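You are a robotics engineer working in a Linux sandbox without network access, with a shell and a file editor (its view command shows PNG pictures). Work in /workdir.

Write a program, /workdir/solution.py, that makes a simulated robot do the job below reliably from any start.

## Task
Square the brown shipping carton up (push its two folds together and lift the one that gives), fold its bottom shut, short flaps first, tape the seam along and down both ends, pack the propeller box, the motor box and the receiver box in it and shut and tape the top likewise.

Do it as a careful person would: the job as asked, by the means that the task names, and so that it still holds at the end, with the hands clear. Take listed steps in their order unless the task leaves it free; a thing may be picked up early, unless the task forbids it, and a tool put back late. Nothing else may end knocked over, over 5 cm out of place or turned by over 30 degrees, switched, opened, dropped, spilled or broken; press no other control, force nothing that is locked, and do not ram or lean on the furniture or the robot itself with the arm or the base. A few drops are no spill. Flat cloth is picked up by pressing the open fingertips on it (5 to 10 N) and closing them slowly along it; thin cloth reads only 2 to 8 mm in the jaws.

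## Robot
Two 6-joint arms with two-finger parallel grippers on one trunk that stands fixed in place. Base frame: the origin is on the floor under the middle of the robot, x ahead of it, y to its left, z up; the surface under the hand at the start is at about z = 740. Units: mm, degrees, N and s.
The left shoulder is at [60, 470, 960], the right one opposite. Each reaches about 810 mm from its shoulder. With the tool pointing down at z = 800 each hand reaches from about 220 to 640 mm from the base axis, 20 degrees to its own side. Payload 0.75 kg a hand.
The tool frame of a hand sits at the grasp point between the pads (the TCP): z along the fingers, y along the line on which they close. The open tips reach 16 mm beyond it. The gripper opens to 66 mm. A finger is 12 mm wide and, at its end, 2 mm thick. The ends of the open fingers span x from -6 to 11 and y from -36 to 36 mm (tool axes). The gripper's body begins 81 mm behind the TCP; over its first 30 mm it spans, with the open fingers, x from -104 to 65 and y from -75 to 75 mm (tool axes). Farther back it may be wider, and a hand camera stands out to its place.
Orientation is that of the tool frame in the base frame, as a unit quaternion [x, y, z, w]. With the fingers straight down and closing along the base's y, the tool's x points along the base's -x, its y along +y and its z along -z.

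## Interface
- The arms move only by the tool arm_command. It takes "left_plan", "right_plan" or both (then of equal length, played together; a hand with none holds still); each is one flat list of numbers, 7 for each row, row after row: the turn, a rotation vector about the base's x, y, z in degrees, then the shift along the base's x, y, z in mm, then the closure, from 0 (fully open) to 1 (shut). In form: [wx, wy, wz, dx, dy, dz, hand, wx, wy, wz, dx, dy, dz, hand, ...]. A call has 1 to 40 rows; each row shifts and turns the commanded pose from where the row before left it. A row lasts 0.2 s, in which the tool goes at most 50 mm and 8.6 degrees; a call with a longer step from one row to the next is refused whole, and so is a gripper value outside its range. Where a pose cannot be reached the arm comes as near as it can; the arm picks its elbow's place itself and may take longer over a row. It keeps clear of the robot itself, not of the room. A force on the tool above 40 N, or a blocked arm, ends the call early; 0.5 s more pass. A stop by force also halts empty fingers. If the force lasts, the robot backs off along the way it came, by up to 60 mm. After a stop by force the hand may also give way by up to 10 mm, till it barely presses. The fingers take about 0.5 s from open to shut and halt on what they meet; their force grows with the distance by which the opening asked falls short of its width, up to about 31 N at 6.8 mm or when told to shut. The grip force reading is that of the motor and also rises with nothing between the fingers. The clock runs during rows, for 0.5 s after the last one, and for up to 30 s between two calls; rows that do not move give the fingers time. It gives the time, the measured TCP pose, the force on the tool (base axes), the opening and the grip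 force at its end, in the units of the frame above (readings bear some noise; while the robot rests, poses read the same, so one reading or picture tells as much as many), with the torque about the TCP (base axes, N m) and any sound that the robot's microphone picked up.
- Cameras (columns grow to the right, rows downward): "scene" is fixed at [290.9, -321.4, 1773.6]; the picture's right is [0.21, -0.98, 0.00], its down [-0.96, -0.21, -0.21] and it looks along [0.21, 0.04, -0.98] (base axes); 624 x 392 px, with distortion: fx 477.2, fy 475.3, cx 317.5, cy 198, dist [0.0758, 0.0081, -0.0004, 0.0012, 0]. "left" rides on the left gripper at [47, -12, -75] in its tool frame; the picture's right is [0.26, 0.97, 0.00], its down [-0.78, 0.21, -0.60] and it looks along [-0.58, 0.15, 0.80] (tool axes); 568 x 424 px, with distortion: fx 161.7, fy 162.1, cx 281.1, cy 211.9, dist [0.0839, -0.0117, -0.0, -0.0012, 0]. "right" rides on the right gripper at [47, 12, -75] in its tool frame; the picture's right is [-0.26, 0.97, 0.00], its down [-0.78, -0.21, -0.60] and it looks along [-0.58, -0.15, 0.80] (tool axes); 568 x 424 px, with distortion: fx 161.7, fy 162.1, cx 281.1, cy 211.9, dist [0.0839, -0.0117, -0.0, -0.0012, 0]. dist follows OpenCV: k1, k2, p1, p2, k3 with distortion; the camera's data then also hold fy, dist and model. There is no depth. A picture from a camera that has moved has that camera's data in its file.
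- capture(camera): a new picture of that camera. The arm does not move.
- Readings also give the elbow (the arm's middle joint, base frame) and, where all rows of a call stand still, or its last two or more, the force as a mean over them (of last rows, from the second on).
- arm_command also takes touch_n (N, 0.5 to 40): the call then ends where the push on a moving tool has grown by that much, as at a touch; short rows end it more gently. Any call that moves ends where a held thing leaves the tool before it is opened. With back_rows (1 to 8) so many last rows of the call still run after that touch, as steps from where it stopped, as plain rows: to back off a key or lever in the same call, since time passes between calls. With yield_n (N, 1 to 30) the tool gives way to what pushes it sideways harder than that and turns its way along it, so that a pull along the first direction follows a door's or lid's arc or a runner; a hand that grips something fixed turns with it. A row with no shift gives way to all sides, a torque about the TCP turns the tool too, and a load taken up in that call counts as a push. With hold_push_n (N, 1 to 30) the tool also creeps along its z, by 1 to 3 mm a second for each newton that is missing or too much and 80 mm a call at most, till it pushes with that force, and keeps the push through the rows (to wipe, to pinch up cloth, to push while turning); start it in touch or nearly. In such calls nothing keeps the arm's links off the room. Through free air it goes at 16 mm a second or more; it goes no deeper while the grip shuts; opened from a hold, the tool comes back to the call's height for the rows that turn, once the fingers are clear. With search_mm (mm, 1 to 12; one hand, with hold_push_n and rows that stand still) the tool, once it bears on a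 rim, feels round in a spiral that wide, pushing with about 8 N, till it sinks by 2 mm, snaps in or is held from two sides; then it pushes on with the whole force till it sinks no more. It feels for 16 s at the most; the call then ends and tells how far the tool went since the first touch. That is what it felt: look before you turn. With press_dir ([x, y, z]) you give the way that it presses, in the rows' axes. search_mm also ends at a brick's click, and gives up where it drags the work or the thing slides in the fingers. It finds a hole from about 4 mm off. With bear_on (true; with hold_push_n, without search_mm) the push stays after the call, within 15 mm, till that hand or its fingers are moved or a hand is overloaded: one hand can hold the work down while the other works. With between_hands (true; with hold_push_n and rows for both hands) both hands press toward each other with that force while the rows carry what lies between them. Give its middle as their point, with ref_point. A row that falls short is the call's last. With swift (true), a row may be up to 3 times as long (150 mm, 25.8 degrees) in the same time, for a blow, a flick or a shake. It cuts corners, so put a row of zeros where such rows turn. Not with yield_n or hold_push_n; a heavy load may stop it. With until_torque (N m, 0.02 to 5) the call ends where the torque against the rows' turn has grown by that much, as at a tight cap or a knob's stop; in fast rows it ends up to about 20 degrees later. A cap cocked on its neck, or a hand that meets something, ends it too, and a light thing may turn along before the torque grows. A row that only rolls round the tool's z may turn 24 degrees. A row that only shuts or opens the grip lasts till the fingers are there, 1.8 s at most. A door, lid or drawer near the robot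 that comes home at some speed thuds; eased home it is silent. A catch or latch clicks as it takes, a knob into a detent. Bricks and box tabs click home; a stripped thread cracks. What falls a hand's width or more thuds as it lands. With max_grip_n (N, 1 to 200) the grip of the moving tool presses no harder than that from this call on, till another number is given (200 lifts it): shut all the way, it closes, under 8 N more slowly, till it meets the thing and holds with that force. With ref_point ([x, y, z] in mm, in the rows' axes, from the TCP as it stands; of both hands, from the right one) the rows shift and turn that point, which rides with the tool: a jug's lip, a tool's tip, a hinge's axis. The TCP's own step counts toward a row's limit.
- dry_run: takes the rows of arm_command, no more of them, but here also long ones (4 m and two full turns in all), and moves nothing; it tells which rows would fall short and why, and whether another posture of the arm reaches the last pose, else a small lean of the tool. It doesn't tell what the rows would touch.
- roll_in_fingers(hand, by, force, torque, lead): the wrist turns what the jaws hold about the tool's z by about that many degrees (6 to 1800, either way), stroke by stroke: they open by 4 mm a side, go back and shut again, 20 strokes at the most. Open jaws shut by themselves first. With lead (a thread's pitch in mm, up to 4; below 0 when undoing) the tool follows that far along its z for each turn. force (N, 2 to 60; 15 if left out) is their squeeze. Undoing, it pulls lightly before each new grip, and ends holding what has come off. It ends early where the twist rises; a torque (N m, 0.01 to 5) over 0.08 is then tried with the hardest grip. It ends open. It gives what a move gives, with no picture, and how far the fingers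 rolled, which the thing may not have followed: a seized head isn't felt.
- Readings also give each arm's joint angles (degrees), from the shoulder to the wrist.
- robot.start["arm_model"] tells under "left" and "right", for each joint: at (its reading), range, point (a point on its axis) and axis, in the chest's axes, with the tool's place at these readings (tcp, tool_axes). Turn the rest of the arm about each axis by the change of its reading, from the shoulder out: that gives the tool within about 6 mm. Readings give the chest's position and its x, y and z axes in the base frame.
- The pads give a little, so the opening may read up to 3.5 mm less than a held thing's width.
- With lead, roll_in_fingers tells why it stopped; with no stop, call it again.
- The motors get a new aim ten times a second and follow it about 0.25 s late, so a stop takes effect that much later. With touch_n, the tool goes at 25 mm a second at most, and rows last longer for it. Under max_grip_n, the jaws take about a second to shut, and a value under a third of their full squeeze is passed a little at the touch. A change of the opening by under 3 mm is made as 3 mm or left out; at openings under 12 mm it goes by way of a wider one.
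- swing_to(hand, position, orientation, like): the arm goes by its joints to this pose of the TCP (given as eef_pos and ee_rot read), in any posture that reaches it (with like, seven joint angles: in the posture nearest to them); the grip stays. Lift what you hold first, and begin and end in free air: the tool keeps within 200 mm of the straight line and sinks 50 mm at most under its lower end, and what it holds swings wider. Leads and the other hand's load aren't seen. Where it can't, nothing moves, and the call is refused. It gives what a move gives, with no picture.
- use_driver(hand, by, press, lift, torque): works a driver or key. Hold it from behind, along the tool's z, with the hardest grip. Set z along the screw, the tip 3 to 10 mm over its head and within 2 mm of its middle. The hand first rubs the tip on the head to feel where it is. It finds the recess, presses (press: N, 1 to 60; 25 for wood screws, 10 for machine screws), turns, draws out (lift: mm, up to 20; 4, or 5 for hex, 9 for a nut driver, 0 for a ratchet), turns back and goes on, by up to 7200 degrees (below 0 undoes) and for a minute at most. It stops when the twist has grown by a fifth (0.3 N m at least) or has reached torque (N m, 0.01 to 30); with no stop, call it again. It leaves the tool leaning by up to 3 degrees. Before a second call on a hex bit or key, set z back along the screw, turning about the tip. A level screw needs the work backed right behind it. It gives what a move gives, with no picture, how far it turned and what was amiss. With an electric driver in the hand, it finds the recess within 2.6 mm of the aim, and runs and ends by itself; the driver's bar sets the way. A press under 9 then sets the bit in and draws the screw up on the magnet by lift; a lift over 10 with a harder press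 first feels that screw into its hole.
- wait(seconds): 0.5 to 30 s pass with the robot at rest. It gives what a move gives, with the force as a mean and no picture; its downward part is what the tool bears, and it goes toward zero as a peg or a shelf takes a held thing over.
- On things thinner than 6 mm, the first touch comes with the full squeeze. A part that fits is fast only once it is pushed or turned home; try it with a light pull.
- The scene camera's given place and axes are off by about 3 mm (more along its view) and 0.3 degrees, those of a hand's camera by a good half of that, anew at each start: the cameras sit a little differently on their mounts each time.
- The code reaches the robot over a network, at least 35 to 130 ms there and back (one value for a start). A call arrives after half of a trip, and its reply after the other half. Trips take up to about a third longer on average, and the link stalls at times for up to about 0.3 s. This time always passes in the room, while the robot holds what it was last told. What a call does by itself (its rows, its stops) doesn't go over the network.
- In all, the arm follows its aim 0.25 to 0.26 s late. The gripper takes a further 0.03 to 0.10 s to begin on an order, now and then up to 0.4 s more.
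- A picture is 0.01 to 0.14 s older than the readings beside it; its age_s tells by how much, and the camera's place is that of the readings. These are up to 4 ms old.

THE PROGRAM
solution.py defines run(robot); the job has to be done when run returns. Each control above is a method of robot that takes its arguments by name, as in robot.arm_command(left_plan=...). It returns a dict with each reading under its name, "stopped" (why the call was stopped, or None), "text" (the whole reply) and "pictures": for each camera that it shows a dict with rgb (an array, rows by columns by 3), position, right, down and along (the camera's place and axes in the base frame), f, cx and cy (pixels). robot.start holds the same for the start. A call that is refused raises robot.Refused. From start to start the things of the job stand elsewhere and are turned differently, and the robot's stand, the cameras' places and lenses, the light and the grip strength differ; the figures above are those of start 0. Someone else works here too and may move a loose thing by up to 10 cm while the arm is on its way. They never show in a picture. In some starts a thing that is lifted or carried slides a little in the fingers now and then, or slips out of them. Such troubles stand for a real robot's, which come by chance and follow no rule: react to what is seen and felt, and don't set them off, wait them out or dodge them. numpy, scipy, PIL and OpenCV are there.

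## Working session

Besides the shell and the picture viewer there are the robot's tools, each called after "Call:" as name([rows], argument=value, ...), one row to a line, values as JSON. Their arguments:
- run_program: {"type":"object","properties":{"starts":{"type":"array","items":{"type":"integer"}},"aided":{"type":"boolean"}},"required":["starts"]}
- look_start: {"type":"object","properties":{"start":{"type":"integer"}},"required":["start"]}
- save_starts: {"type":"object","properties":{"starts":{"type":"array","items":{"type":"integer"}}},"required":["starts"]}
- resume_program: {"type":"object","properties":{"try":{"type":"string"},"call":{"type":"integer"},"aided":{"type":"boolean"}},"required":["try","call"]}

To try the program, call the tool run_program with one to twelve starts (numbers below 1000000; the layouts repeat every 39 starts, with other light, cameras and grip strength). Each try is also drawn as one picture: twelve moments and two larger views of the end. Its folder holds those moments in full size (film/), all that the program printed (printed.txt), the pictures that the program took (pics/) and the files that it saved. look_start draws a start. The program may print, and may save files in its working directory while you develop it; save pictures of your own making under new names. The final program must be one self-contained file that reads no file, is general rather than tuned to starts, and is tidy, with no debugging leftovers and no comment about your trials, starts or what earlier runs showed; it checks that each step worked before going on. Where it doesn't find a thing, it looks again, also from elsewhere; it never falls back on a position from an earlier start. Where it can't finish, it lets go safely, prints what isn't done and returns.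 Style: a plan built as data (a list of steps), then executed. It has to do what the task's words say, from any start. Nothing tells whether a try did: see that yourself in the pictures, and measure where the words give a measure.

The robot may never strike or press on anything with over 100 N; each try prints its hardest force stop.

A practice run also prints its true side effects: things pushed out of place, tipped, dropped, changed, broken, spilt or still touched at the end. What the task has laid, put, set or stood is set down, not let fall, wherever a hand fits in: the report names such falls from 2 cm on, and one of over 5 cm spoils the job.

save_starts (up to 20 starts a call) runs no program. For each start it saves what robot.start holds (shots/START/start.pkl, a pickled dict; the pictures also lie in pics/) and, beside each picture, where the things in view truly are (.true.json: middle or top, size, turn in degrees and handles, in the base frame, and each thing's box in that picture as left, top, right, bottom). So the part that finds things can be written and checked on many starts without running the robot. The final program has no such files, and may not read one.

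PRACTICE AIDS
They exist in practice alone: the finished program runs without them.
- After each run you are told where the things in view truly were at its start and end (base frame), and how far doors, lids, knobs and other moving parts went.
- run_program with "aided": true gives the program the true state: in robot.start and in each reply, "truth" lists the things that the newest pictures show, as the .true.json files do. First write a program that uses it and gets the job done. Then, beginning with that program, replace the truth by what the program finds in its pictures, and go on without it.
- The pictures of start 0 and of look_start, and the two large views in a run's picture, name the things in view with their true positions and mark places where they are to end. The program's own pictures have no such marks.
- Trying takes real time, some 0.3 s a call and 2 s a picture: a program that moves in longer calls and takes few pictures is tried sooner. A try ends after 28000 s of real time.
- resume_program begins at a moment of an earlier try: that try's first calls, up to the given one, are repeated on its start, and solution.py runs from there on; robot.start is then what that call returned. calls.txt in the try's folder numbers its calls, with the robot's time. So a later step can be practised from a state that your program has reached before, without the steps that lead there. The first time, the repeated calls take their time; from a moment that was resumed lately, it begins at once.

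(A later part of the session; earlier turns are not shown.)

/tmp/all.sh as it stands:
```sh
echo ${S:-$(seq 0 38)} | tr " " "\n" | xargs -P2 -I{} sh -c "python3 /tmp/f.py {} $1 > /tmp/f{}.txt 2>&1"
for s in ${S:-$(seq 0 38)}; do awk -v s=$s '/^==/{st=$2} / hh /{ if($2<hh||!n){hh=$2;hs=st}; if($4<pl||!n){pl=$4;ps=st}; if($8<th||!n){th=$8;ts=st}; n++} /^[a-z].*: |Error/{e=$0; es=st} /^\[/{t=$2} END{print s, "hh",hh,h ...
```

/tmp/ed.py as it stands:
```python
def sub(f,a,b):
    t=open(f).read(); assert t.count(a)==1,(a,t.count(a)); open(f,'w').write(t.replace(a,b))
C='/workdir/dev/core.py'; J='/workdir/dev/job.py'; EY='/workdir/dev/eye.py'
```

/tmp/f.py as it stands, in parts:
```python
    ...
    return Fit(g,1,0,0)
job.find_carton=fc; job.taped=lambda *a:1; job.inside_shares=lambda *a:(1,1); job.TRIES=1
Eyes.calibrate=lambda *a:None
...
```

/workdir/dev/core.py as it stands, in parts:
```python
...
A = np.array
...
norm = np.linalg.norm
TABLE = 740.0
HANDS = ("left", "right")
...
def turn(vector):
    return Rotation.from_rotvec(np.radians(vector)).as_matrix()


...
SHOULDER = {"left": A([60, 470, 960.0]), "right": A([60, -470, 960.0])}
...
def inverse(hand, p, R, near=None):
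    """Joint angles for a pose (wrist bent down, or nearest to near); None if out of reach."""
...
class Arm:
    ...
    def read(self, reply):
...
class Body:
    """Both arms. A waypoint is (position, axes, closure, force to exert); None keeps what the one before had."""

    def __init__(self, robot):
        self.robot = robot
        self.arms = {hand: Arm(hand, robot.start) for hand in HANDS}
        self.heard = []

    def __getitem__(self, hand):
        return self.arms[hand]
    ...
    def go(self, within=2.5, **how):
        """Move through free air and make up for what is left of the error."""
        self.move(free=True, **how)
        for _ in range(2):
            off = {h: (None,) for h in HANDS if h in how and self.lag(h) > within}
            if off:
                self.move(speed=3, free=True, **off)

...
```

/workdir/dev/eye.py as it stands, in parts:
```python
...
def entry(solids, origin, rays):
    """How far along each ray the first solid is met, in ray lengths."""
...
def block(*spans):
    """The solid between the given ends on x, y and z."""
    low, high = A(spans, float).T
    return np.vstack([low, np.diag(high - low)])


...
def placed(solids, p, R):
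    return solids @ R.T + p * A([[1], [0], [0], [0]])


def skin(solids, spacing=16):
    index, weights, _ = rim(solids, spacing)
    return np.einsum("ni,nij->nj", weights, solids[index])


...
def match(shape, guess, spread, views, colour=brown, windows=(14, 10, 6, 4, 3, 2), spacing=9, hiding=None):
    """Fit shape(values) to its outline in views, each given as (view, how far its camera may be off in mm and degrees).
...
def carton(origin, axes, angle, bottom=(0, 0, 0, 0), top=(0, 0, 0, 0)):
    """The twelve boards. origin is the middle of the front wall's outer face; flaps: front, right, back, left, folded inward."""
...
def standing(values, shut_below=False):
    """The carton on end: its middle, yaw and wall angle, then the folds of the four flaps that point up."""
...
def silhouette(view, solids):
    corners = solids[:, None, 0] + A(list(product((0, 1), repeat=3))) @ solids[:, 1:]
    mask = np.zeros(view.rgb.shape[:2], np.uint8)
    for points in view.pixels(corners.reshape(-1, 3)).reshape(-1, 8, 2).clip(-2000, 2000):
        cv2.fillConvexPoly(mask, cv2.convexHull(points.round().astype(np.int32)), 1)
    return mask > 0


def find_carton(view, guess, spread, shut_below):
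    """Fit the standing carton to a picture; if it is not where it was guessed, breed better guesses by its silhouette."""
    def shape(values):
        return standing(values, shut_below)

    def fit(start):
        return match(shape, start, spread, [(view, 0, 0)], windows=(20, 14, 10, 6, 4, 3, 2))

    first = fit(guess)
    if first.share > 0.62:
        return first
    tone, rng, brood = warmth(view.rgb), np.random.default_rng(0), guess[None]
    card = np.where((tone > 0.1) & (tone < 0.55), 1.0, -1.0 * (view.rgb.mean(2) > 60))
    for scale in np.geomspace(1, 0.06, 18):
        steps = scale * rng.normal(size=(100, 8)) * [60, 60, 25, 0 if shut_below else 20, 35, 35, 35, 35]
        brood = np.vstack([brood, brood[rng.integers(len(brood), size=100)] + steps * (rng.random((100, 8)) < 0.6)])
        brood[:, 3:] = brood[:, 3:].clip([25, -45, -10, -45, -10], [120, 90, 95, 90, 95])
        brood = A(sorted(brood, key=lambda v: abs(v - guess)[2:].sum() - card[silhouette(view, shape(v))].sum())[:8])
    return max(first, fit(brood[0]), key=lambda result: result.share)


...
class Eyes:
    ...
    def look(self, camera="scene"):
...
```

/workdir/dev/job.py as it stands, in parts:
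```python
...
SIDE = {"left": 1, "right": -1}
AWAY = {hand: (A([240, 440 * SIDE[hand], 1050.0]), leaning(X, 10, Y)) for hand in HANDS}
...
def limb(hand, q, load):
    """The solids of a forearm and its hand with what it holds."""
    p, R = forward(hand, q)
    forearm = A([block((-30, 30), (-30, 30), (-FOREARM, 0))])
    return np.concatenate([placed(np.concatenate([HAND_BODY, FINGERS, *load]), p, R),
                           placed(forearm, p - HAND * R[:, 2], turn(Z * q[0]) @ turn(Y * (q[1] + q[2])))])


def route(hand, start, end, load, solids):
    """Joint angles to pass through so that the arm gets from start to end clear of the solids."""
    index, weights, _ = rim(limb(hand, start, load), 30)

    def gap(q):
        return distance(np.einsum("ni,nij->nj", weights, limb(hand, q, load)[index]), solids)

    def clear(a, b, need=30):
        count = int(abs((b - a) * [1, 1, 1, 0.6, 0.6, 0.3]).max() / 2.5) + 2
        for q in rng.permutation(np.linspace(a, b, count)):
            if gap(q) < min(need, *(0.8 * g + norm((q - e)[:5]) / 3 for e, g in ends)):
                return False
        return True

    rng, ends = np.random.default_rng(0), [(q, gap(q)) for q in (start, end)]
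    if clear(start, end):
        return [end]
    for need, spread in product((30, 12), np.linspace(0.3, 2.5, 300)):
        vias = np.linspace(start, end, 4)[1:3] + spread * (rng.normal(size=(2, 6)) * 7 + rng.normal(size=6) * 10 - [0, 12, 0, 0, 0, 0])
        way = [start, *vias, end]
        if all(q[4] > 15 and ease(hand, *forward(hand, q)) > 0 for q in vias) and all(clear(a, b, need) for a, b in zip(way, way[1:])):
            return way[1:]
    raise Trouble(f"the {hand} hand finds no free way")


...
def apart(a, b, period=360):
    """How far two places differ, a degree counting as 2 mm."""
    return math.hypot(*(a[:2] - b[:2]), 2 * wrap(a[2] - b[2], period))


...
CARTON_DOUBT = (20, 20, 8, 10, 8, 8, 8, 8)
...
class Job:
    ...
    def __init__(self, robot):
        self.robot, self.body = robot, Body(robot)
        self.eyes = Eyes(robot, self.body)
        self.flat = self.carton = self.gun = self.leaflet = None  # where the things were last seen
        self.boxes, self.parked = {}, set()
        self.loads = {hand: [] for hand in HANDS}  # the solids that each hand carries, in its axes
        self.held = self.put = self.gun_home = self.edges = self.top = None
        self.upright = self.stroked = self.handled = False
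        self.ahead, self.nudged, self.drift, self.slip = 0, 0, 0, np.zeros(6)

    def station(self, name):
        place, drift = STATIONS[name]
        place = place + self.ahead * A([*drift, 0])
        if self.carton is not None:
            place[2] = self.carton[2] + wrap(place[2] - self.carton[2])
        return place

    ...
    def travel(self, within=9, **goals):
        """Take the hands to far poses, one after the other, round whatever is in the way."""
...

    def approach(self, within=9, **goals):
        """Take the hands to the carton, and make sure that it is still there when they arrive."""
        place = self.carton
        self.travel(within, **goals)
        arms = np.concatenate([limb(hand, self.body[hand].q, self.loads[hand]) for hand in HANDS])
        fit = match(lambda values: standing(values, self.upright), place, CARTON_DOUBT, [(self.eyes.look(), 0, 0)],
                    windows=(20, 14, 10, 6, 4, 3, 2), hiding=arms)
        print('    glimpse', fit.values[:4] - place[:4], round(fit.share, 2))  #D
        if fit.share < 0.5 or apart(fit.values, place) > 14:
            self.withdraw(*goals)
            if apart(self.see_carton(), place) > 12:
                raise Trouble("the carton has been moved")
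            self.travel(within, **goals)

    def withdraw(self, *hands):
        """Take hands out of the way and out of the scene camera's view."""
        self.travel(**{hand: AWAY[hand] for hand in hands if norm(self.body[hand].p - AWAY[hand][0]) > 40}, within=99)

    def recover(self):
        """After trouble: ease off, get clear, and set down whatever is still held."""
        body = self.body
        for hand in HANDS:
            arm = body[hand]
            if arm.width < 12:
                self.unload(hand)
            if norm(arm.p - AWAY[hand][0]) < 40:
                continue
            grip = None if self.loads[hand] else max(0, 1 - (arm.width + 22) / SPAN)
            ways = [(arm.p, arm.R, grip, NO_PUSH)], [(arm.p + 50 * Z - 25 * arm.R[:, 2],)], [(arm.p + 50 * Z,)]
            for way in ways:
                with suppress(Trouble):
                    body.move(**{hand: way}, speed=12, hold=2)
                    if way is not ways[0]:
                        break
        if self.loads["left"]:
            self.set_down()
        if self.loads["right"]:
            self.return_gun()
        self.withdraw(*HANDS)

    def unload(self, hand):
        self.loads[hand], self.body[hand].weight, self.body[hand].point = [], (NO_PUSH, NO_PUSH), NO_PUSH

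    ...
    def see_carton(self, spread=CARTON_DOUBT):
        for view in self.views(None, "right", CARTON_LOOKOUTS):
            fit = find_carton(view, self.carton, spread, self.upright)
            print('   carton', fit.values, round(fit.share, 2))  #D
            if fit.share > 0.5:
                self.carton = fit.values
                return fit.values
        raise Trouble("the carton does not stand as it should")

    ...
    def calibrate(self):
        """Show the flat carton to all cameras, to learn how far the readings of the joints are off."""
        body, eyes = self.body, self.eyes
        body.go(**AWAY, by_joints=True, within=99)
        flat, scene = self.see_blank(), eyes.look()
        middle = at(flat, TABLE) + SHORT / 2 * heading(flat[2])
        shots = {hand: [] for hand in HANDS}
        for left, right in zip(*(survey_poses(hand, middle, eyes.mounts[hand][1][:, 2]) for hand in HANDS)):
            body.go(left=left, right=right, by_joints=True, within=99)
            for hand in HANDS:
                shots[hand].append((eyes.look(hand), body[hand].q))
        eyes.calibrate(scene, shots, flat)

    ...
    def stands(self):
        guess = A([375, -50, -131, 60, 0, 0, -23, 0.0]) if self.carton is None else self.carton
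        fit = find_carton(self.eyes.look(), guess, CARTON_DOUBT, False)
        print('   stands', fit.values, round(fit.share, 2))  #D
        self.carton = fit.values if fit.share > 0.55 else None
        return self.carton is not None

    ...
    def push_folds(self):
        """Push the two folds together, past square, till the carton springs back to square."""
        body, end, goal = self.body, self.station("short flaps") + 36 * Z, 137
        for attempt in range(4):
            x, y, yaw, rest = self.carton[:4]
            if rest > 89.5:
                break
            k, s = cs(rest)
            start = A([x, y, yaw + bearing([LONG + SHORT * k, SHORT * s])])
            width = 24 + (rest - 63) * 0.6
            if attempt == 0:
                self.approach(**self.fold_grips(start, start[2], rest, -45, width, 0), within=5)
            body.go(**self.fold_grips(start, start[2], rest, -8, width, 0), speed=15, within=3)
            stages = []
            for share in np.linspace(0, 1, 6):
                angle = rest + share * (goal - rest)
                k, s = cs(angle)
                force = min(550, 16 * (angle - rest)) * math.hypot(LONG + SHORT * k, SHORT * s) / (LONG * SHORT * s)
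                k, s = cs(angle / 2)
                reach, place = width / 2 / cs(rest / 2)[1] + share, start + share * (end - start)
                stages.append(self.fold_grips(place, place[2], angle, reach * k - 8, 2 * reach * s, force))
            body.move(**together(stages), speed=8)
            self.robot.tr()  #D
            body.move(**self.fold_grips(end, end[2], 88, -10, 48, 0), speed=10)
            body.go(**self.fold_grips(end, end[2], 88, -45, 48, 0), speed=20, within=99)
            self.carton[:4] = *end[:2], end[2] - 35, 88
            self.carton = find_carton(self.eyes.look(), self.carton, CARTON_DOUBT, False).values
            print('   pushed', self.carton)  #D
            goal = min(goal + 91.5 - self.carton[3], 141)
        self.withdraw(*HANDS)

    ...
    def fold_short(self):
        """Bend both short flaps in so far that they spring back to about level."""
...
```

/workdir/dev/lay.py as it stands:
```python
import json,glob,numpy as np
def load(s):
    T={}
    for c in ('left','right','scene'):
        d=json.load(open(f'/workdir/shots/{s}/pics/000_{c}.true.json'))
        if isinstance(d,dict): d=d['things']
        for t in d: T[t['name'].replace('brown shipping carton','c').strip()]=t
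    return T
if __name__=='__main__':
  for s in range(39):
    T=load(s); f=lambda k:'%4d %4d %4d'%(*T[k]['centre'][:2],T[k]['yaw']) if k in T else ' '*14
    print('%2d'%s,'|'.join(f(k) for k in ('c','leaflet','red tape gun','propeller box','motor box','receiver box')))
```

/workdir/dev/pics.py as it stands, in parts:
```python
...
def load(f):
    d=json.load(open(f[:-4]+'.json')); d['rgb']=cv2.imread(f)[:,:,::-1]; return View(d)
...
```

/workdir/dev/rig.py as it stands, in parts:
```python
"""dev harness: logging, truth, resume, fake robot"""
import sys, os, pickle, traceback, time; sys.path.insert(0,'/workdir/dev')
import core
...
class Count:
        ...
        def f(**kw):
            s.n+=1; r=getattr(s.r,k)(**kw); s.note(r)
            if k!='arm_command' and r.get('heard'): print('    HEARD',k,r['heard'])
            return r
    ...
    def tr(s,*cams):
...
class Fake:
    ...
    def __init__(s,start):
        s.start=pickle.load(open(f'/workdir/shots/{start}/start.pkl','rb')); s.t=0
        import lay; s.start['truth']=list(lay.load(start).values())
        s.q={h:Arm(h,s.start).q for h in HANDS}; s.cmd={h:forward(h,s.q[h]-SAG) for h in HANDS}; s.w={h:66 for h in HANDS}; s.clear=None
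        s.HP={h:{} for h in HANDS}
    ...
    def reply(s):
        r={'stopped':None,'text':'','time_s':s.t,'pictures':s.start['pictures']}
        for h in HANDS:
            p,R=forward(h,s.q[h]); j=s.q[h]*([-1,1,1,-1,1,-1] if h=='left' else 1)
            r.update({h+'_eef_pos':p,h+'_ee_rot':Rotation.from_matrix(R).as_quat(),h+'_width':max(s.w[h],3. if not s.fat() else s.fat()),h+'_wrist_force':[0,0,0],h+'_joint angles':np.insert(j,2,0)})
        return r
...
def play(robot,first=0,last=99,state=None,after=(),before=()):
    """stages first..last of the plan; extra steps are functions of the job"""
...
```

View /workdir/v/ob.png

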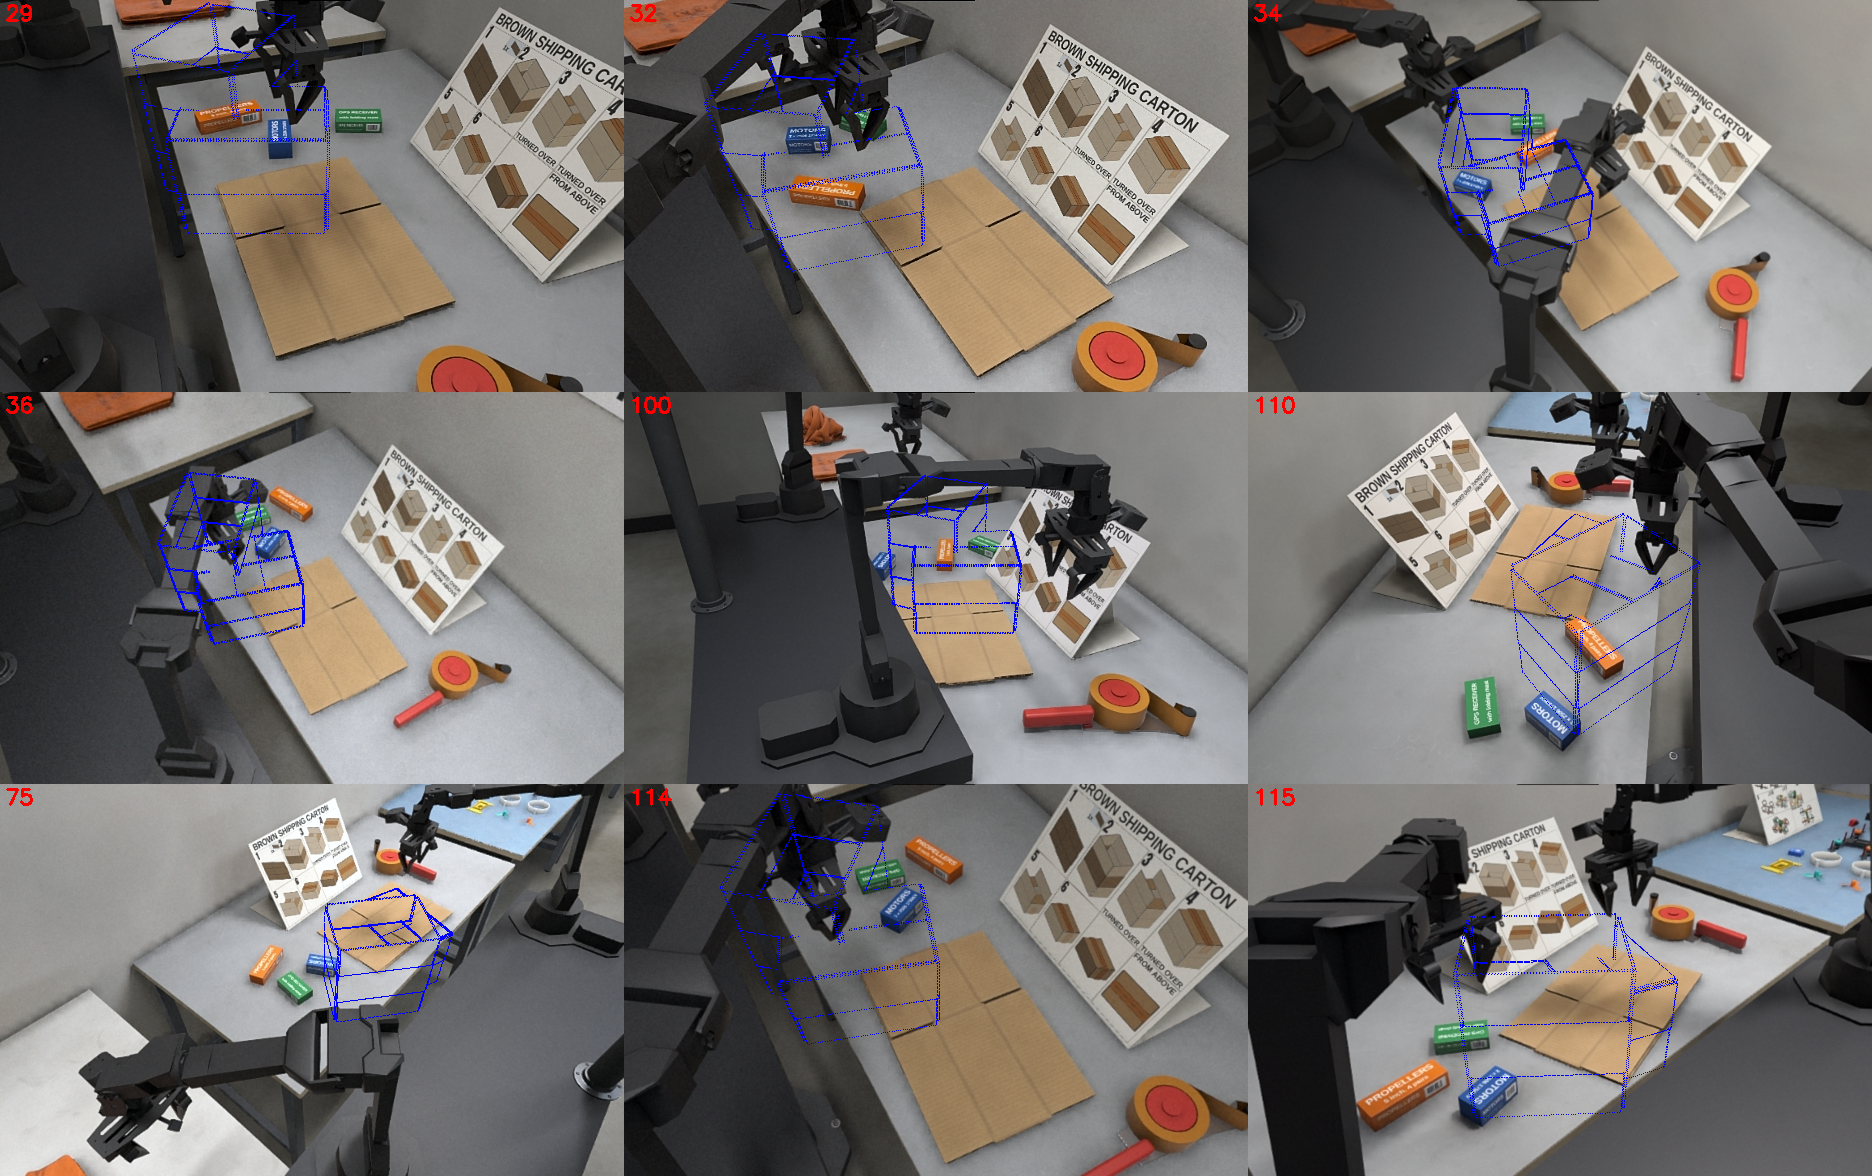

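```bash
cd /workdir && cat > /tmp/e.py <<'E'
exec(open('/tmp/ed.py').read())
sub(J,'''def route(hand, start, end, load, solids):''','''def whole_arm(hand, q, load):
    upper_arm = A([block((-30, 90), (-55, 55), (0, 340))])
    return np.concatenate([limb(hand, q, load), placed(upper_arm, SHOULDER[hand], turn(Z * q[0]) @ turn(Y * q[1]))])


def resting_pose(hand, eye):
    """A pose out of the way, swung outward as far as it takes for the arm not to hide the work from a camera at eye."""
    sights = A(list(product(range(220, 621, 40), range(-300, 301, 40), (TABLE, TABLE + 130, TABLE + 260)))) - eye
    options = []
    for swing, stretch in product((0, 40, 70, 100, 130), (0, 130)):
        (p, R), about = AWAY[hand], turn(SIDE[hand] * swing * Z)
        pose = SHOULDER[hand] + about @ (p + stretch * X - SHOULDER[hand]), about @ R
        hidden = (entry(whole_arm(hand, inverse(hand, *pose), []), eye, sights) < 1).mean()
        options.append((hidden + (swing + stretch) / 5000, pose))
        if swing == 0 == stretch: first = hidden  #D
    best = min(options, key=lambda option: option[0]); print('   rest', hand, round(first, 2), round(best[0], 2), best[1][0].round())  #D
    return min(options, key=lambda option: option[0])[1]


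def route(hand, start, end, load, solids):''')
E
python3 /tmp/e.py; cat > /tmp/rp.py <<'E'
import sys; sys.path.insert(0,'/workdir/dev')
from rig import *; from job import *
import glob,io,contextlib
for d in sorted(glob.glob('/workdir/shots/*'),key=lambda d:int(os.path.basename(d))):
    s=pickle.load(open(d+'/start.pkl','rb')); eye=A(s['pictures']['scene']['position'])
    b=io.StringIO()
    with contextlib.redirect_stdout(b):
        for h in HANDS: resting_pose(h,eye)
    t=b.getvalue().replace('\n','')
    if t.count(' 0.0 0.0 ')<2: print(os.path.basename(d),eye.round(),t)
E
python3 /tmp/rp.py
```

```text
29 [ 212. -838. 1353.]    rest left 0.0 0.0 [ 240.  440. 1050.]   rest right 0.33 0.02 [  58. -652. 1050.]
32 [ 117. -765. 1458.]    rest left 0.0 0.0 [ 240.  440. 1050.]   rest right 0.55 0.02 [  58. -652. 1050.]
34 [ -36. -710. 1867.]    rest left 0.0 0.0 [ 240.  440. 1050.]   rest right 0.1 0.02 [ 150. -629. 1050.]
36 [  86. -848. 1913.]    rest left 0.0 0.0 [ 240.  440. 1050.]   rest right 0.12 0.01 [ 150. -629. 1050.]
75 [ -24.  726. 1656.]    rest left 0.26 0.05 [ 150.  629. 1050.]   rest right 0.0 0.0 [ 240. -440. 1050.]
100 [  -66. -1110.  1501.]    rest left 0.0 0.0 [ 240.  440. 1050.]   rest right 0.48 0.25 [ -33. -627. 1050.]
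110 [ 305.  554. 1454.]    rest left 0.05 0.01 [ 217.  563. 1050.]   rest right 0.0 0.0 [ 240. -440. 1050.]
114 [ 214. -656. 1566.]    rest left 0.0 0.0 [ 240.  440. 1050.]   rest right 0.12 0.01 [ 217. -563. 1050.]
115 [-157.  473. 1388.]    rest left 0.02 0.02 [ 240.  440. 1050.]   rest right 0.0 0.0 [ 240. -440. 1050.]
```

```bash
cd /workdir && cat > /tmp/e.py <<'E'
exec(open('/tmp/ed.py').read())
sub(J,"        if swing == 0 == stretch: first = hidden  #D\n","")
sub(J,"    best = min(options, key=lambda option: option[0]); print('   rest', hand, round(first, 2), round(best[0], 2), best[1][0].round())  #D\n","")
sub(J,'''        self.eyes = Eyes(robot, self.body)
''','''        self.eyes = Eyes(robot, self.body)
        self.rest = {hand: resting_pose(hand, A(robot.start["pictures"]["scene"]["position"])) for hand in HANDS}
''')
sub(J,'''    def approach(self, within=9, **goals):
        """Take the hands to the carton, and make sure that it is still there when they arrive."""
        place = self.carton
        self.travel(within, **goals)
        arms = np.concatenate([limb(hand, self.body[hand].q, self.loads[hand]) for hand in HANDS])
        fit = match(lambda values: standing(values, self.upright), place, CARTON_DOUBT, [(self.eyes.look(), 0, 0)],
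                    windows=(20, 14, 10, 6, 4, 3, 2), hiding=arms)
        print('    glimpse', fit.values[:4] - place[:4], round(fit.share, 2))  #D
        if fit.share < 0.5 or apart(fit.values, place) > 14:
''','''    def arms(self, view):
        """The solids of the arms that may stand in a camera's way."""
        return np.concatenate([whole_arm(hand, arm.q, self.loads[hand]) for hand, arm in self.body.arms.items()
                               if norm(arm.p - view.place) > 120])

    def glimpse(self, least):
        """The carton as the scene camera shows it past the arms; None if it doesn't fit or less than this share is in sight."""
        view = self.eyes.look()
        arms = self.arms(view)
        in_sight = (entry(arms, view.place, skin(standing(self.carton, self.upright), 40) - view.place) > 1).mean()
        fit = match_carton(view, self.carton, CARTON_DOUBT, self.upright, arms)
        print('    glimpse', fit.values[:4] - self.carton[:4], round(fit.share, 2), round(in_sight, 2))  #D
        return fit.values if fit.share > 0.5 and in_sight > least else None

    def approach(self, within=9, **goals):
        """Take the hands to the carton, and make sure that it is still there when they arrive."""
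        place = self.carton
        self.travel(within, **goals)
        seen = self.glimpse(0)
        if seen is None or apart(seen, place) > 14:
''')
sub(J,'''self.travel(**{hand: AWAY[hand] for hand in hands if norm(self.body[hand].p - AWAY[hand][0]) > 40}, within=99)''',
'''self.travel(**{hand: self.rest[hand] for hand in hands if not self.resting(hand)}, within=99)

    def resting(self, hand):
        return norm(self.body[hand].p - self.rest[hand][0]) < 40''')
sub(J,"            if norm(arm.p - AWAY[hand][0]) < 40:\n","            if self.resting(hand):\n")
sub(J,"fit = find_carton(view, self.carton, spread, self.upright)","fit = find_carton(view, self.carton, spread, self.upright, self.arms(view))")
sub(J,'''        body.go(**AWAY, by_joints=True, within=99)
        flat, scene''','''        body.go(**self.rest, by_joints=True, within=99)
        flat, scene''')
sub(J,'''        body.go(**AWAY, by_joints=True, within=99)
        scene = eyes.look()''','''        body.go(**self.rest, by_joints=True, within=99)
        scene = eyes.look()''')
sub(J,'''        fit = find_carton(self.eyes.look(), guess, CARTON_DOUBT, False)
''','''        self.withdraw(*HANDS)
        view = self.eyes.look()
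        fit = find_carton(view, guess, CARTON_DOUBT, False, self.arms(view))
''')
sub(J,"        body, end, goal = self.body, self.station(\"short flaps\") + 36 * Z, 137\n        for attempt in range(4):","        body, end, goal = self.body, self.station(\"short flaps\") + 36 * Z, 137\n        for _ in range(4):")
sub(J,"            if attempt == 0:\n                self.approach(**self.fold_grips","            if self.resting(\"left\"):\n                self.approach(**self.fold_grips")
sub(J,'''            self.carton = find_carton(self.eyes.look(), self.carton, CARTON_DOUBT, False).values
''','''            seen = self.glimpse(0.55)
            self.carton = self.see_carton() if seen is None else seen
''')
sub(EY,'''def find_carton(view, guess, spread, shut_below):
    """Fit the standing carton to a picture; if it is not where it was guessed, breed better guesses by its silhouette."""
    def shape(values):
        return standing(values, shut_below)

    def fit(start):
        return match(shape, start, spread, [(view, 0, 0)], windows=(20, 14, 10, 6, 4, 3, 2))

    first = fit(guess)
''','''def match_carton(view, guess, spread, shut_below, hiding):
    return match(lambda values: standing(values, shut_below), guess, spread, [(view, 0, 0)],
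                 windows=(20, 14, 10, 6, 4, 3, 2), hiding=hiding)


def find_carton(view, guess, spread, shut_below, hiding):
    """Fit the standing carton to a picture; if it is not where it was guessed, breed better guesses by its silhouette."""
    first = match_carton(view, guess, spread, shut_below, hiding)
''')
sub(EY,"card[silhouette(view, shape(v))].sum())[:8])","card[silhouette(view, standing(v, shut_below))].sum())[:8])")
sub(EY,"    return max(first, fit(brood[0]), key=lambda result: result.share)","    return max(first, match_carton(view, brood[0], spread, shut_below, hiding), key=lambda fit: fit.share)")
t=open('/tmp/f.py').read().replace("job.find_carton=fc;","job.find_carton=fc; job.match_carton=fc;"); open('/tmp/f.py','w').write(t)
E
python3 /tmp/e.py; grep -n "resting(\"left\")" -B8 -A22 dev/job.py | sed -n 1,12p; S="29 32 100 110 75 115" sh /tmp/all.sh; grep -v "^ *hh" runs/090_start51/log.txt | sed -n '/#### 5/,$p' | cut -c1-210 | head -90
```

```text
728-        body, end, goal = self.body, self.station("short flaps") + 36 * Z, 137
729-        for _ in range(4):
730-            x, y, yaw, rest = self.carton[:4]
731-            if rest > 89.5:
732-                break
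733-            k, s = cs(rest)
734-            start = A([x, y, yaw + bearing([LONG + SHORT * k, SHORT * s])])
735-            width = 24 + (rest - 63) * 0.6
736:            if self.resting("left"):
737-                self.approach(**self.fold_grips(start, start[2], rest, -45, width, 0), within=5)
738-            body.go(**self.fold_grips(start, start[2], rest, -8, width, 0), speed=15, within=3)
739-            stages = []
29 hh 11 pull_open plat 14 tape leaf 138 tape 830s]  
32 hh 11 pull_open plat 14 tape leaf 90 place_blank 815s]  
100 hh 11 catch_flap plat 10 catch_flap leaf -32 make_room 893s]  
110 hh 11 pull_open plat 14 tape leaf 88 return_gun 779s]  
75 hh 7 pull_open plat 14 tape leaf 41 return_gun 864s]  
115 hh 11 pull_open plat 14 tape leaf 80 tape 767s]  
#### 5 square the carton up
== square_up
[109 185s]  L p[414 184 881] e[0 3 -3] r[1 0 0] F[-5 3 3] w26
[110 190s]  R p[333 -279 881] e[4 -3 -2] r[0 0 -1] F[2 0 3] w26
[111 191s]  R p[332 -280 883] e[2 -3 -1] r[0 0 0] F[5 0 -6] w26
    glimpse [ 0.  -0.   0.1 -0.1] 0.98
[113 192s]  L p[409 144 882] e[-1 0 -2] r[0 0 0] F[-7 2 3] w26 R p[335 -240 885] e[2 0 1] r[0 0 0] F[-6 -1 2] w26
[114 198s]  L p[354 125 883] e[-1 1 -1] r[0 0 0] F[8 -1 -7] w47 R p[353 -67 884] e[4 -3 0] r[0 0 -1] F[-7 -9 2] w46
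    truth [269.0, 42.0, 876.0] -142.0 90 BBF=-23 BW=45 LW=135 RW=135
[116 200s]  L p[362 203 885] e[-1 -1 1] r[0 0 0] F[-6 0 3] w47 R p[342 -144 880] e[1 -1 -3] r[0 0 0] F[7 3 -7] w49
[117 201s]  L p[357 237 883] e[-4 -2 -1] r[0 0 0] F[6 -2 -6] w47 R p[345 -178 883] e[2 0 -1] r[0 0 0] F[6 3 -6] w49
   pushed [ 346.1   31.9 -129.8   91.5    1.1   -0.6  -23.    -0.4]
[119 206s]  L p[239 440 1056] e[-1 0 6] r[0 0 0] F[0 0 -6] w47
[120 211s]  R p[237 -439 1052] e[-3 1 2] r[1 -1 0] F[3 1 0] w49
== square
   carton [ 346.1   31.8 -129.8   91.5    1.    -0.7  -23.    -0.5] 0.93
#### 6 fold the bottom's short flaps
== slide short flaps
== square_up
== fold_short
[122 214s]  L p[447 147 1034] e[0 -2 -5] r[1 0 0] F[-12 7 -6] w66
[123 218s]  R p[250 -84 1037] e[-4 0 -6] r[-1 0 0] F[-3 -8 -3] w66
    glimpse [ 0.5  0.5 -0.   0.1] 0.95
[125 219s]  L p[449 149 994] e[2 0 -8] r[0 1 0] F[15 -8 2] w66 R p[255 -83 1006] e[1 1 1] r[0 0 0] F[0 1 4] w66
[126 220s]  L p[447 150 1002] e[1 1 -1] r[0 0 0] F[12 -6 2] w66
[127 222s]  L p[437 138 1003] e[0 1 -3] r[0 1 0] F[6 -3 -2] w66 R p[263 -74 1007] e[0 -2 -2] r[0 0 0] F[-4 -8 -1] w66
[128 223s]  L p[429 128 1004] e[3 6 -1] r[0 0 0] F[7 -2 -1] w66 R p[275 -60 1006] e[0 -2 -3] r[0 0 0] F[-6 -9 -2] w66
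[129 224s]  L p[408 106 998] e[-5 -3 -3] r[0 0 -1] F[12 -7 4] w66 R p[291 -46 998] e[4 -2 -5] r[0 1 0] F[-4 -10 -2] w66
[130 226s]  L p[401 97 987] e[-3 1 -3] r[0 0 0] F[10 -5 3] w66 R p[302 -34 988] e[5 -3 -5] r[0 0 -1] F[-6 -9 1] w66
[131 227s]  L p[399 93 971] e[4 7 2] r[0 -1 0] F[3 3 8] w66 R p[313 -25 970] e[7 -3 -2] r[0 0 -1] F[-3 -7 6] w66
[132 234s]  L p[420 106 918] e[10 2 26] r[-2 -3 0] F[-3 1 24] w65 R p[293 -31 908] e[2 8 16] r[3 -1 0] F[-4 -5 15] w66
    truth [326.0, 43.0, 876.0] -69.0 92 BBF=-38 BTF=17 fTF=-2 RTF=-12 BW=143 LW=37 RW=37
[134 238s]  L p[396 85 1023] e[3 1 0] r[0 0 0] F[-2 1 -4] w66 R p[309 -19 1021] e[1 0 -6] r[0 0 0] F[1 1 -6] w66
== short_flaps_down
[135 241s]  L p[238 440 1055] e[-2 0 5] r[0 -2 0] F[4 -1 3] w66
[136 245s]  R p[236 -441 1052] e[-4 -1 2] r[1 -1 0] F[4 0 2] w66
   carton [409.1 -53.7 -64.9  55.    1.5  55.  -30.1   0.4] 0.91
fold the bottom's short flaps: it did not work
== slide short flaps
fold the bottom's short flaps: the right hand cannot reach [ 545.  -45. 1024.]
== short_flaps_down
   carton [409.  -53.6 -65.   55.    1.5  54.2 -30.3   0.6] 0.9
== slide short flaps
fold the bottom's short flaps: the right hand cannot reach [ 546.  -45. 1024.]
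== short_flaps_down
   carton [409.  -53.6 -65.   55.    1.5  53.4 -30.2   0.6] 0.9
== slide short flaps
fold the bottom's short flaps: the right hand cannot reach [ 546.  -45. 1024.]
FAILED fold the bottom's short flaps
```

```bash
cd /workdir && ls runs/090_start51/*.pkl; sed -n '119,126p' runs/090_start51/calls.txt | cut -c1-100; cat dev/sol_dev.py; cat > solution.py <<'E'
import sys; sys.path.insert(0,'/workdir/dev')
from rig import *
import job as J
def hook(job):
    job.rest=J.AWAY
    mv=job.body.move
    def move(**k):
        mv(**k)
        if 'left' in k and 'right' in k: job.robot.tr('scene','left')
    job.body.move=move
    job.fold_short()
def run(robot):
    play(robot,7,6,state='090_start51/5_121.pkl',before=[hook])
E
```

```text
runs/090_start51/0_18.pkl
runs/090_start51/1_24.pkl
runs/090_start51/2_24.pkl
runs/090_start51/3_67.pkl
runs/090_start51/4_108.pkl
runs/090_start51/5_121.pkl
119 206.5 s arm_command
120 211.1 s arm_command
121 211.3 s capture
122 214.3 s arm_command
123 217.7 s arm_command
124 217.8 s capture
125 219.0 s arm_command
126 220.3 s arm_command
import sys; sys.path.insert(0,'/workdir/dev')
from rig import *
def run(robot): play(robot)
```

Call:
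resume_program(try="090_start51", call=121, aided=true)

```text
start 51: the program ran to its end; ended at 240 s after 34 calls; force stops 0; side effects: none; picture: runs/092_start51/film.png
truly, at the start (base frame, mm): brown shipping carton middle [294.0, -168.0, 742.0], turned -80.0 degrees; propeller box middle [337.0, 178.0, 757.0], turned -175.0 degrees; brown shipping carton inside top [250.0, -176.0, 828.0], turned -80.0 degrees; motor box middle [315.0, 19.0, 760.0], turned -15.0 degrees; receiver box middle [489.0, 25.0, 755.0], turned 166.0 degrees; brown shipping carton left top flap middle [376.0, -117.0, 749.0], turned to 0.0 degrees (shut 90.0, open 0.0); brown shipping carton left wall middle [287.0, -133.0, 749.0], turned to 2.0 degrees (shut 90.0, open 0.0); brown shipping carton front top flap middle [386.0, -151.0, 742.0], turned to 0.0 degrees (shut 90.0, open 0.0); brown shipping carton left bottom flap middle [199.0, -150.0, 749.0], turned to 0.0 degrees (shut 90.0, open 0.0); brown shipping carton back top flap middle [417.0, -318.0, 752.0], turned to 0.0 degrees (shut 90.0, open 0.0); brown shipping carton back wall middle [324.0, -335.0, 752.0], turned to 178.0 degrees (shut 90.0, open 0.0); brown shipping carton front bottom flap middle [201.0, -185.0, 742.0], turned to 0.0 degrees (shut 90.0, open 0.0); brown shipping carton back bottom flap middle [232.0, -352.0, 752.0], turned to 0.0 degrees (shut 90.0, open 0.0); leaflet middle [687.0, -273.0, 873.0], turned -94.0 degrees
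truly, at the end (base frame, mm): brown shipping carton middle [283.0, 88.0, 876.0], turned -128.0 degrees; propeller box middle [303.0, 289.0, 757.0], turned 0.0 degrees; brown shipping carton inside top [352.0, 35.0, 921.0], turned -128.0 degrees; motor box middle [431.0, 291.0, 760.0], turned 0.0 degrees; receiver box middle [577.0, 290.0, 755.0], turned 179.0 degrees; brown shipping carton right bottom flap middle [302.0, -32.0, 913.0], turned to 103.0 degrees (shut 90.0, open 0.0); brown shipping carton left bottom flap middle [397.0, 96.0, 913.0], turned to 103.0 degrees (shut 90.0, open 0.0); brown shipping carton front bottom flap middle [283.0, 88.0, 970.0], turned to -0.8 degrees (shut 90.0, open 0.0); brown shipping carton back bottom flap middle [429.0, -34.0, 967.0], turned to -22.9 degrees (shut 90.0, open 0.0); brown shipping carton right wall middle [275.0, -64.0, 876.0], turned to 87.7 degrees (shut 90.0, open 0.0); brown shipping carton left wall middle [424.0, 128.0, 876.0], turned to 87.7 degrees (shut 90.0, open 0.0); brown shipping carton back wall middle [416.0, -24.0, 876.0], turned to 92.3 degrees (shut 90.0, open 0.0); brown shipping carton right top flap middle [275.0, -64.0, 787.0], turned to 0.2 degrees (shut 90.0, open 0.0); brown shipping carton left top flap middle [425.0, 129.0, 787.0], turned to -1.2 degrees (shut 90.0, open 0.0); brown shipping carton front top flap middle [283.0, 88.0, 783.0], turned to 0.3 degrees (shut 90.0, open 0.0); brown shipping carton back top flap middle [416.0, -24.0, 783.0], turned to 0.6 degrees (shut 90.0, open 0.0)
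truly, parts that move: brown shipping carton left top flap turns from 90 (shut) to 0 (open) degrees: 0 at the start, -2.1 to 0 on the way, -1.2 at the end; brown shipping carton left wall turns from 90 (shut) to 0 (open) degrees: 2 at the start, 2 to 135 on the way, 87.7 at the end; brown shipping carton front top flap turns from 90 (shut) to 0 (open) degrees: 0 at the start, 0 to 2.5 on the way, 0.3 at the end; brown shipping carton left bottom flap turns from 90 (shut) to 0 (open) degrees: 0 at the start, -1.4 to 155.2 on the way, 103 at the end; brown shipping carton back top flap turns from 90 (shut) to 0 (open) degrees: 0 at the start, -1.3 to 7.4 on the way, 0.6 at the end; brown shipping carton back wall turns from 90 (shut) to 0 (open) degrees: 178 at the start, 45 to 178 on the way, 92.3 at the end; brown shipping carton front bottom flap turns from 90 (shut) to 0 (open) degrees: 0 at the start, -8 to 1.7 on the way, -0.8 at the end; brown shipping carton back bottom flap turns from 90 (shut) to 0 (open) degrees: 0 at the start, -60.6 to 0 on the way, -22.9 at the end
```

```bash
cd /workdir && cut -c1-200 runs/092_start51/log.txt; echo; for d in runs/089* runs/090*; do awk -v d=$d '/^#### /{s=$2} s==6 && /== short_flaps_down/{f=1} f && /carton \[/{print d,$0; f=0}' $d/log.txt; done | cut -c1-120
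```

```text
[122 214s]  L p[447 147 1035] e[0 -1 -5] r[1 0 0] F[-12 7 -6] w66
[123 218s]  R p[251 -84 1037] e[-3 -1 -5] r[-1 0 0] F[-3 -7 -2] w66
    glimpse [ 0.5  0.5 -0.   0.2] 0.95 0.65
[125 219s]  L p[449 149 993] e[2 1 -9] r[1 1 0] F[14 -8 2] w66 R p[252 -83 1004] e[-1 1 -2] r[0 0 0] F[1 1 4] w66
    truth [277.0, 84.0, 876.0] -130.0 90 BBF=-23 BW=88 LW=92
[128 221s]  L p[448 149 1000] e[1 1 -2] r[0 0 0] F[10 -6 -2] w66 R p[254 -85 1003] e[1 -1 -3] r[0 0 0] F[3 8 1] w66
    truth [277.0, 84.0, 876.0] -130.0 90 BBF=-23 BW=88 LW=92
[131 222s]  L p[448 149 1004] e[1 1 1] r[0 0 0] F[5 -3 -3] w66 R p[255 -84 1005] e[1 -1 -1] r[0 0 0] F[0 2 -4] w66
    truth [277.0, 84.0, 876.0] -130.0 90 BBF=-23 BW=88 LW=92
[134 223s]  L p[439 138 1006] e[1 1 0] r[0 0 0] F[15 -8 2] w66 R p[262 -73 1008] e[-1 -1 -1] r[0 0 0] F[-5 -7 -2] w66
    truth [279.0, 86.0, 876.0] -129.0 90 BBF=-23 BW=91 LW=89
[137 225s]  L p[429 129 1006] e[4 7 0] r[0 0 0] F[16 -6 4] w66 R p[273 -58 1007] e[-2 0 -2] r[0 0 0] F[-7 -10 -1] w66
    truth [281.0, 86.0, 876.0] -128.0 90 BBF=-23 LBF=11 RBF=14 BW=92 LW=88 RW=88
[140 226s]  L p[418 114 1000] e[4 6 -1] r[0 0 0] F[15 -5 5] w66 R p[285 -43 999] e[-2 0 -5] r[-1 1 0] F[-7 -11 -2] w66
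    truth [281.0, 86.0, 876.0] -128.0 90 BBF=-23 LBF=26 RBF=30 BW=92 LW=88 RW=88
[143 228s]  L p[406 101 988] e[2 5 -2] r[0 0 0] F[10 -3 2] w66 R p[294 -32 989] e[-3 -1 -4] r[-1 0 0] F[-7 -10 0] w66
    truth [282.0, 87.0, 876.0] -128.0 90 BBF=-23 LBF=43 RBF=45 BW=92 LW=88 RW=88
[146 229s]  L p[397 90 970] e[1 4 2] r[0 0 0] F[2 0 6] w66 R p[305 -20 967] e[-1 1 -4] r[0 0 0] F[-6 -9 3] w66
    truth [282.0, 87.0, 876.0] -128.0 90 BBF=-23 LBF=62 RBF=67 BW=92 LW=88 RW=88
[149 237s]  L p[412 109 894] e[3 5 3] r[0 -1 0] F[-1 -3 4] w66 R p[292 -38 890] e[0 1 -2] r[0 0 0] F[-2 -6 2] w66
    truth [284.0, 88.0, 876.0] -128.0 90 BBF=-23 LBF=155 RBF=159 BW=93 LW=87 RW=87
    truth [284.0, 88.0, 876.0] -128.0 90 BBF=-23 LBF=155 RBF=159 BW=93 LW=87 RW=87
[153 240s]  L p[395 84 1023] e[2 1 -1] r[0 0 0] F[-1 2 -4] w66 R p[308 -18 1022] e[0 0 -4] r[0 0 0] F[0 1 -5] w66
    truth [283.0, 88.0, 876.0] -128.0 90 BBF=-23 LBF=103 RBF=103 BW=92 LW=88 RW=88
ALL DONE

runs/089_start20    carton [ 350.2   31.3 -127.1   88.8   -2.9   98.6  -24.6   85.7] 0.93
runs/089_start21    carton [ 352.    32.4 -131.    89.    -0.9   82.7  -22.7   80.6] 0.95
runs/089_start22    carton [ 356.4   33.3 -133.    88.6    0.9   97.1  -26.2   90. ] 0.82
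runs/089_start24    carton [ 349.3   31.1 -130.2   89.5   -2.7   96.2  -22.8   86. ] 0.94
runs/089_start25    carton [ 347.6   31.3 -129.    88.9   -2.8   89.4  -22.2   85.6] 0.92
runs/089_start26    carton [ 352.9   33.2 -128.9   88.2    1.    97.4  -22.8   82.7] 0.81
runs/089_start28    carton [ 357.1   30.  -132.4   89.3   -2.4   95.5  -22.8   90. ] 0.88
runs/090_start30    carton [ 349.4   29.8 -129.6   88.7   -0.2  100.3  -23.3   85.3] 0.96
runs/090_start33    carton [ 355.1   30.6 -128.6   88.4   -2.8   95.2  -23.7   83.9] 0.95
runs/090_start35    carton [ 348.9   31.1 -130.2   89.5   -2.1   96.9  -21.5   88.3] 0.91
runs/090_start37    carton [ 348.5   31.7 -130.    89.    -2.1   95.7  -23.3   84.7] 0.89
runs/090_start42    carton [ 347.    26.1 -129.9   89.5   -1.2   93.7  -21.6   84.1] 0.97
runs/090_start48    carton [ 353.5   32.  -130.5   88.4   -2.1   91.7  -23.4   85.9] 0.88
runs/090_start51    carton [409.1 -53.7 -64.9  55.    1.5  55.  -30.1   0.4] 0.91
runs/090_start51    carton [409.  -53.6 -65.   55.    1.5  54.2 -30.3   0.6] 0.9
runs/090_start51    carton [409.  -53.6 -65.   55.    1.5  53.4 -30.2   0.6] 0.9
runs/090_start53    carton [ 351.6   30.1 -131.    89.3   -1.4   93.4  -23.1   83.9] 0.96
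runs/090_start61    carton [ 354.3   32.5 -131.2   87.7    1.1   98.4  -25.6   90. ] 0.81
```

```bash
cd /workdir && sed -n '127,134p' runs/090_start51/calls.txt | cut -c1-100; cat > solution.py <<'E'
import sys; sys.path.insert(0,'/workdir/dev')
from rig import *
def run(robot):
    sys.stdout=open('log.txt','w',buffering=1)
    r=Count(robot); r.truth={'a':1}; r.tr('scene','left','right')
E
```

```text
127 221.8 s arm_command
128 223.0 s arm_command
129 224.4 s arm_command
130 225.6 s arm_command
131 227.0 s arm_command
132 234.3 s arm_command
133 234.4 s capture
134 237.7 s arm_command
```

Call:
resume_program(try="090_start51", call=129, aided=true)

```text
start 51: the program ran to its end; ended at 225 s after 3 calls; force stops 0; side effects: spares carton left bottom is still touched; spares carton right bottom is still touched; spares carton back bottom is still touched; picture: runs/093_start51/film.png
truly, at the start (base frame, mm): brown shipping carton middle [294.0, -168.0, 742.0], turned -80.0 degrees; propeller box middle [337.0, 178.0, 757.0], turned -175.0 degrees; brown shipping carton inside top [250.0, -176.0, 828.0], turned -80.0 degrees; motor box middle [315.0, 19.0, 760.0], turned -15.0 degrees; receiver box middle [489.0, 25.0, 755.0], turned 166.0 degrees; brown shipping carton left top flap middle [376.0, -117.0, 749.0], turned to 0.0 degrees (shut 90.0, open 0.0); brown shipping carton left wall middle [287.0, -133.0, 749.0], turned to 2.0 degrees (shut 90.0, open 0.0); brown shipping carton front top flap middle [386.0, -151.0, 742.0], turned to 0.0 degrees (shut 90.0, open 0.0); brown shipping carton left bottom flap middle [199.0, -150.0, 749.0], turned to 0.0 degrees (shut 90.0, open 0.0); brown shipping carton back top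 flap middle [417.0, -318.0, 752.0], turned to 0.0 degrees (shut 90.0, open 0.0); brown shipping carton back wall middle [324.0, -335.0, 752.0], turned to 178.0 degrees (shut 90.0, open 0.0); brown shipping carton front bottom flap middle [201.0, -185.0, 742.0], turned to 0.0 degrees (shut 90.0, open 0.0); brown shipping carton back bottom flap middle [232.0, -352.0, 752.0], turned to 0.0 degrees (shut 90.0, open 0.0); leaflet middle [687.0, -273.0, 873.0], turned -94.0 degrees
truly, at the end (base frame, mm): brown shipping carton middle [289.0, 70.0, 876.0], turned -83.0 degrees; propeller box middle [303.0, 289.0, 757.0], turned 0.0 degrees; brown shipping carton inside top [375.0, 81.0, 921.0], turned -83.0 degrees; motor box middle [431.0, 291.0, 760.0], turned 0.0 degrees; receiver box middle [577.0, 290.0, 755.0], turned 179.0 degrees; brown shipping carton left bottom flap middle [342.0, 136.0, 966.0], turned to 3.8 degrees (shut 90.0, open 0.0); brown shipping carton right bottom flap middle [375.0, -100.0, 966.0], turned to 4.4 degrees (shut 90.0, open 0.0); brown shipping carton front bottom flap middle [288.0, 69.0, 970.0], turned to -1.0 degrees (shut 90.0, open 0.0); brown shipping carton left wall middle [344.0, 138.0, 876.0], turned to 44.9 degrees (shut 90.0, open 0.0); brown shipping carton back bottom flap middle [446.0, -31.0, 966.0], turned to -26.3 degrees (shut 90.0, open 0.0); brown shipping carton right wall middle [373.0, -103.0, 876.0], turned to 44.9 degrees (shut 90.0, open 0.0); brown shipping carton back wall middle [427.0, -34.0, 876.0], turned to 135.1 degrees (shut 90.0, open 0.0); brown shipping carton left top flap middle [344.0, 139.0, 787.0], turned to -1.2 degrees (shut 90.0, open 0.0); brown shipping carton right top flap middle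 [373.0, -102.0, 787.0], turned to 0.2 degrees (shut 90.0, open 0.0); brown shipping carton front top flap middle [289.0, 70.0, 783.0], turned to 0.5 degrees (shut 90.0, open 0.0); brown shipping carton back top flap middle [427.0, -34.0, 783.0], turned to 0.3 degrees (shut 90.0, open 0.0)
truly, parts that move: brown shipping carton left top flap turns from 90 (shut) to 0 (open) degrees: 0 at the start, -1.2 to 0 on the way, -1.2 at the end; brown shipping carton left wall turns from 90 (shut) to 0 (open) degrees: 2 at the start, 2 to 91.7 on the way, 44.9 at the end; brown shipping carton front top flap turns from 90 (shut) to 0 (open) degrees: 0 at the start, 0 to 0.5 on the way, 0.5 at the end; brown shipping carton left bottom flap turns from 90 (shut) to 0 (open) degrees: 0 at the start, -1.3 to 10.5 on the way, 3.8 at the end; brown shipping carton back top flap turns from 90 (shut) to 0 (open) degrees: 0 at the start, 0 to 0.3 on the way, 0.3 at the end; brown shipping carton back wall turns from 90 (shut) to 0 (open) degrees: 178 at the start, 88.3 to 178 on the way, 135.1 at the end; brown shipping carton front bottom flap turns from 90 (shut) to 0 (open) degrees: 0 at the start, -1 to 0.1 on the way, -1 at the end; brown shipping carton back bottom flap turns from 90 (shut) to 0 (open) degrees: 0 at the start, -26.3 to 0 on the way, -26.3 at the end
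```

```bash
cd /workdir && ls runs/093_start51/pics runs/093_start51/film; cat runs/093_start51/log.txt; python3 - <<'E'
import cv2,glob,numpy as np
f=sorted(glob.glob('/workdir/runs/093_start51/pics/*.png'))[-3:]
ims=[cv2.resize(cv2.imread(x),None,fx=1,fy=1) for x in f]
h=424; ims=[cv2.resize(i,(int(i.shape[1]*h/i.shape[0]),h)) for i in ims]
cv2.imwrite('/workdir/v/a.png',np.hstack(ims))
E
```

```text
runs/093_start51/film:
00_211s.png
01_211s.png
02_223s.png
03_223s.png
04_223s.png
05_223s.png
06_224s.png
07_224s.png
08_224s.png
09_224s.png
10_225s.png
11_225s.png

runs/093_start51/pics:
161_scene.json
161_scene.png
162_left.json
162_left.png
163_right.json
163_right.png
    truth [289.0, 70.0, 876.0] -83.0 90 BBF=-26 LBF=4 RBF=4 BW=135 LW=45 RW=45
```

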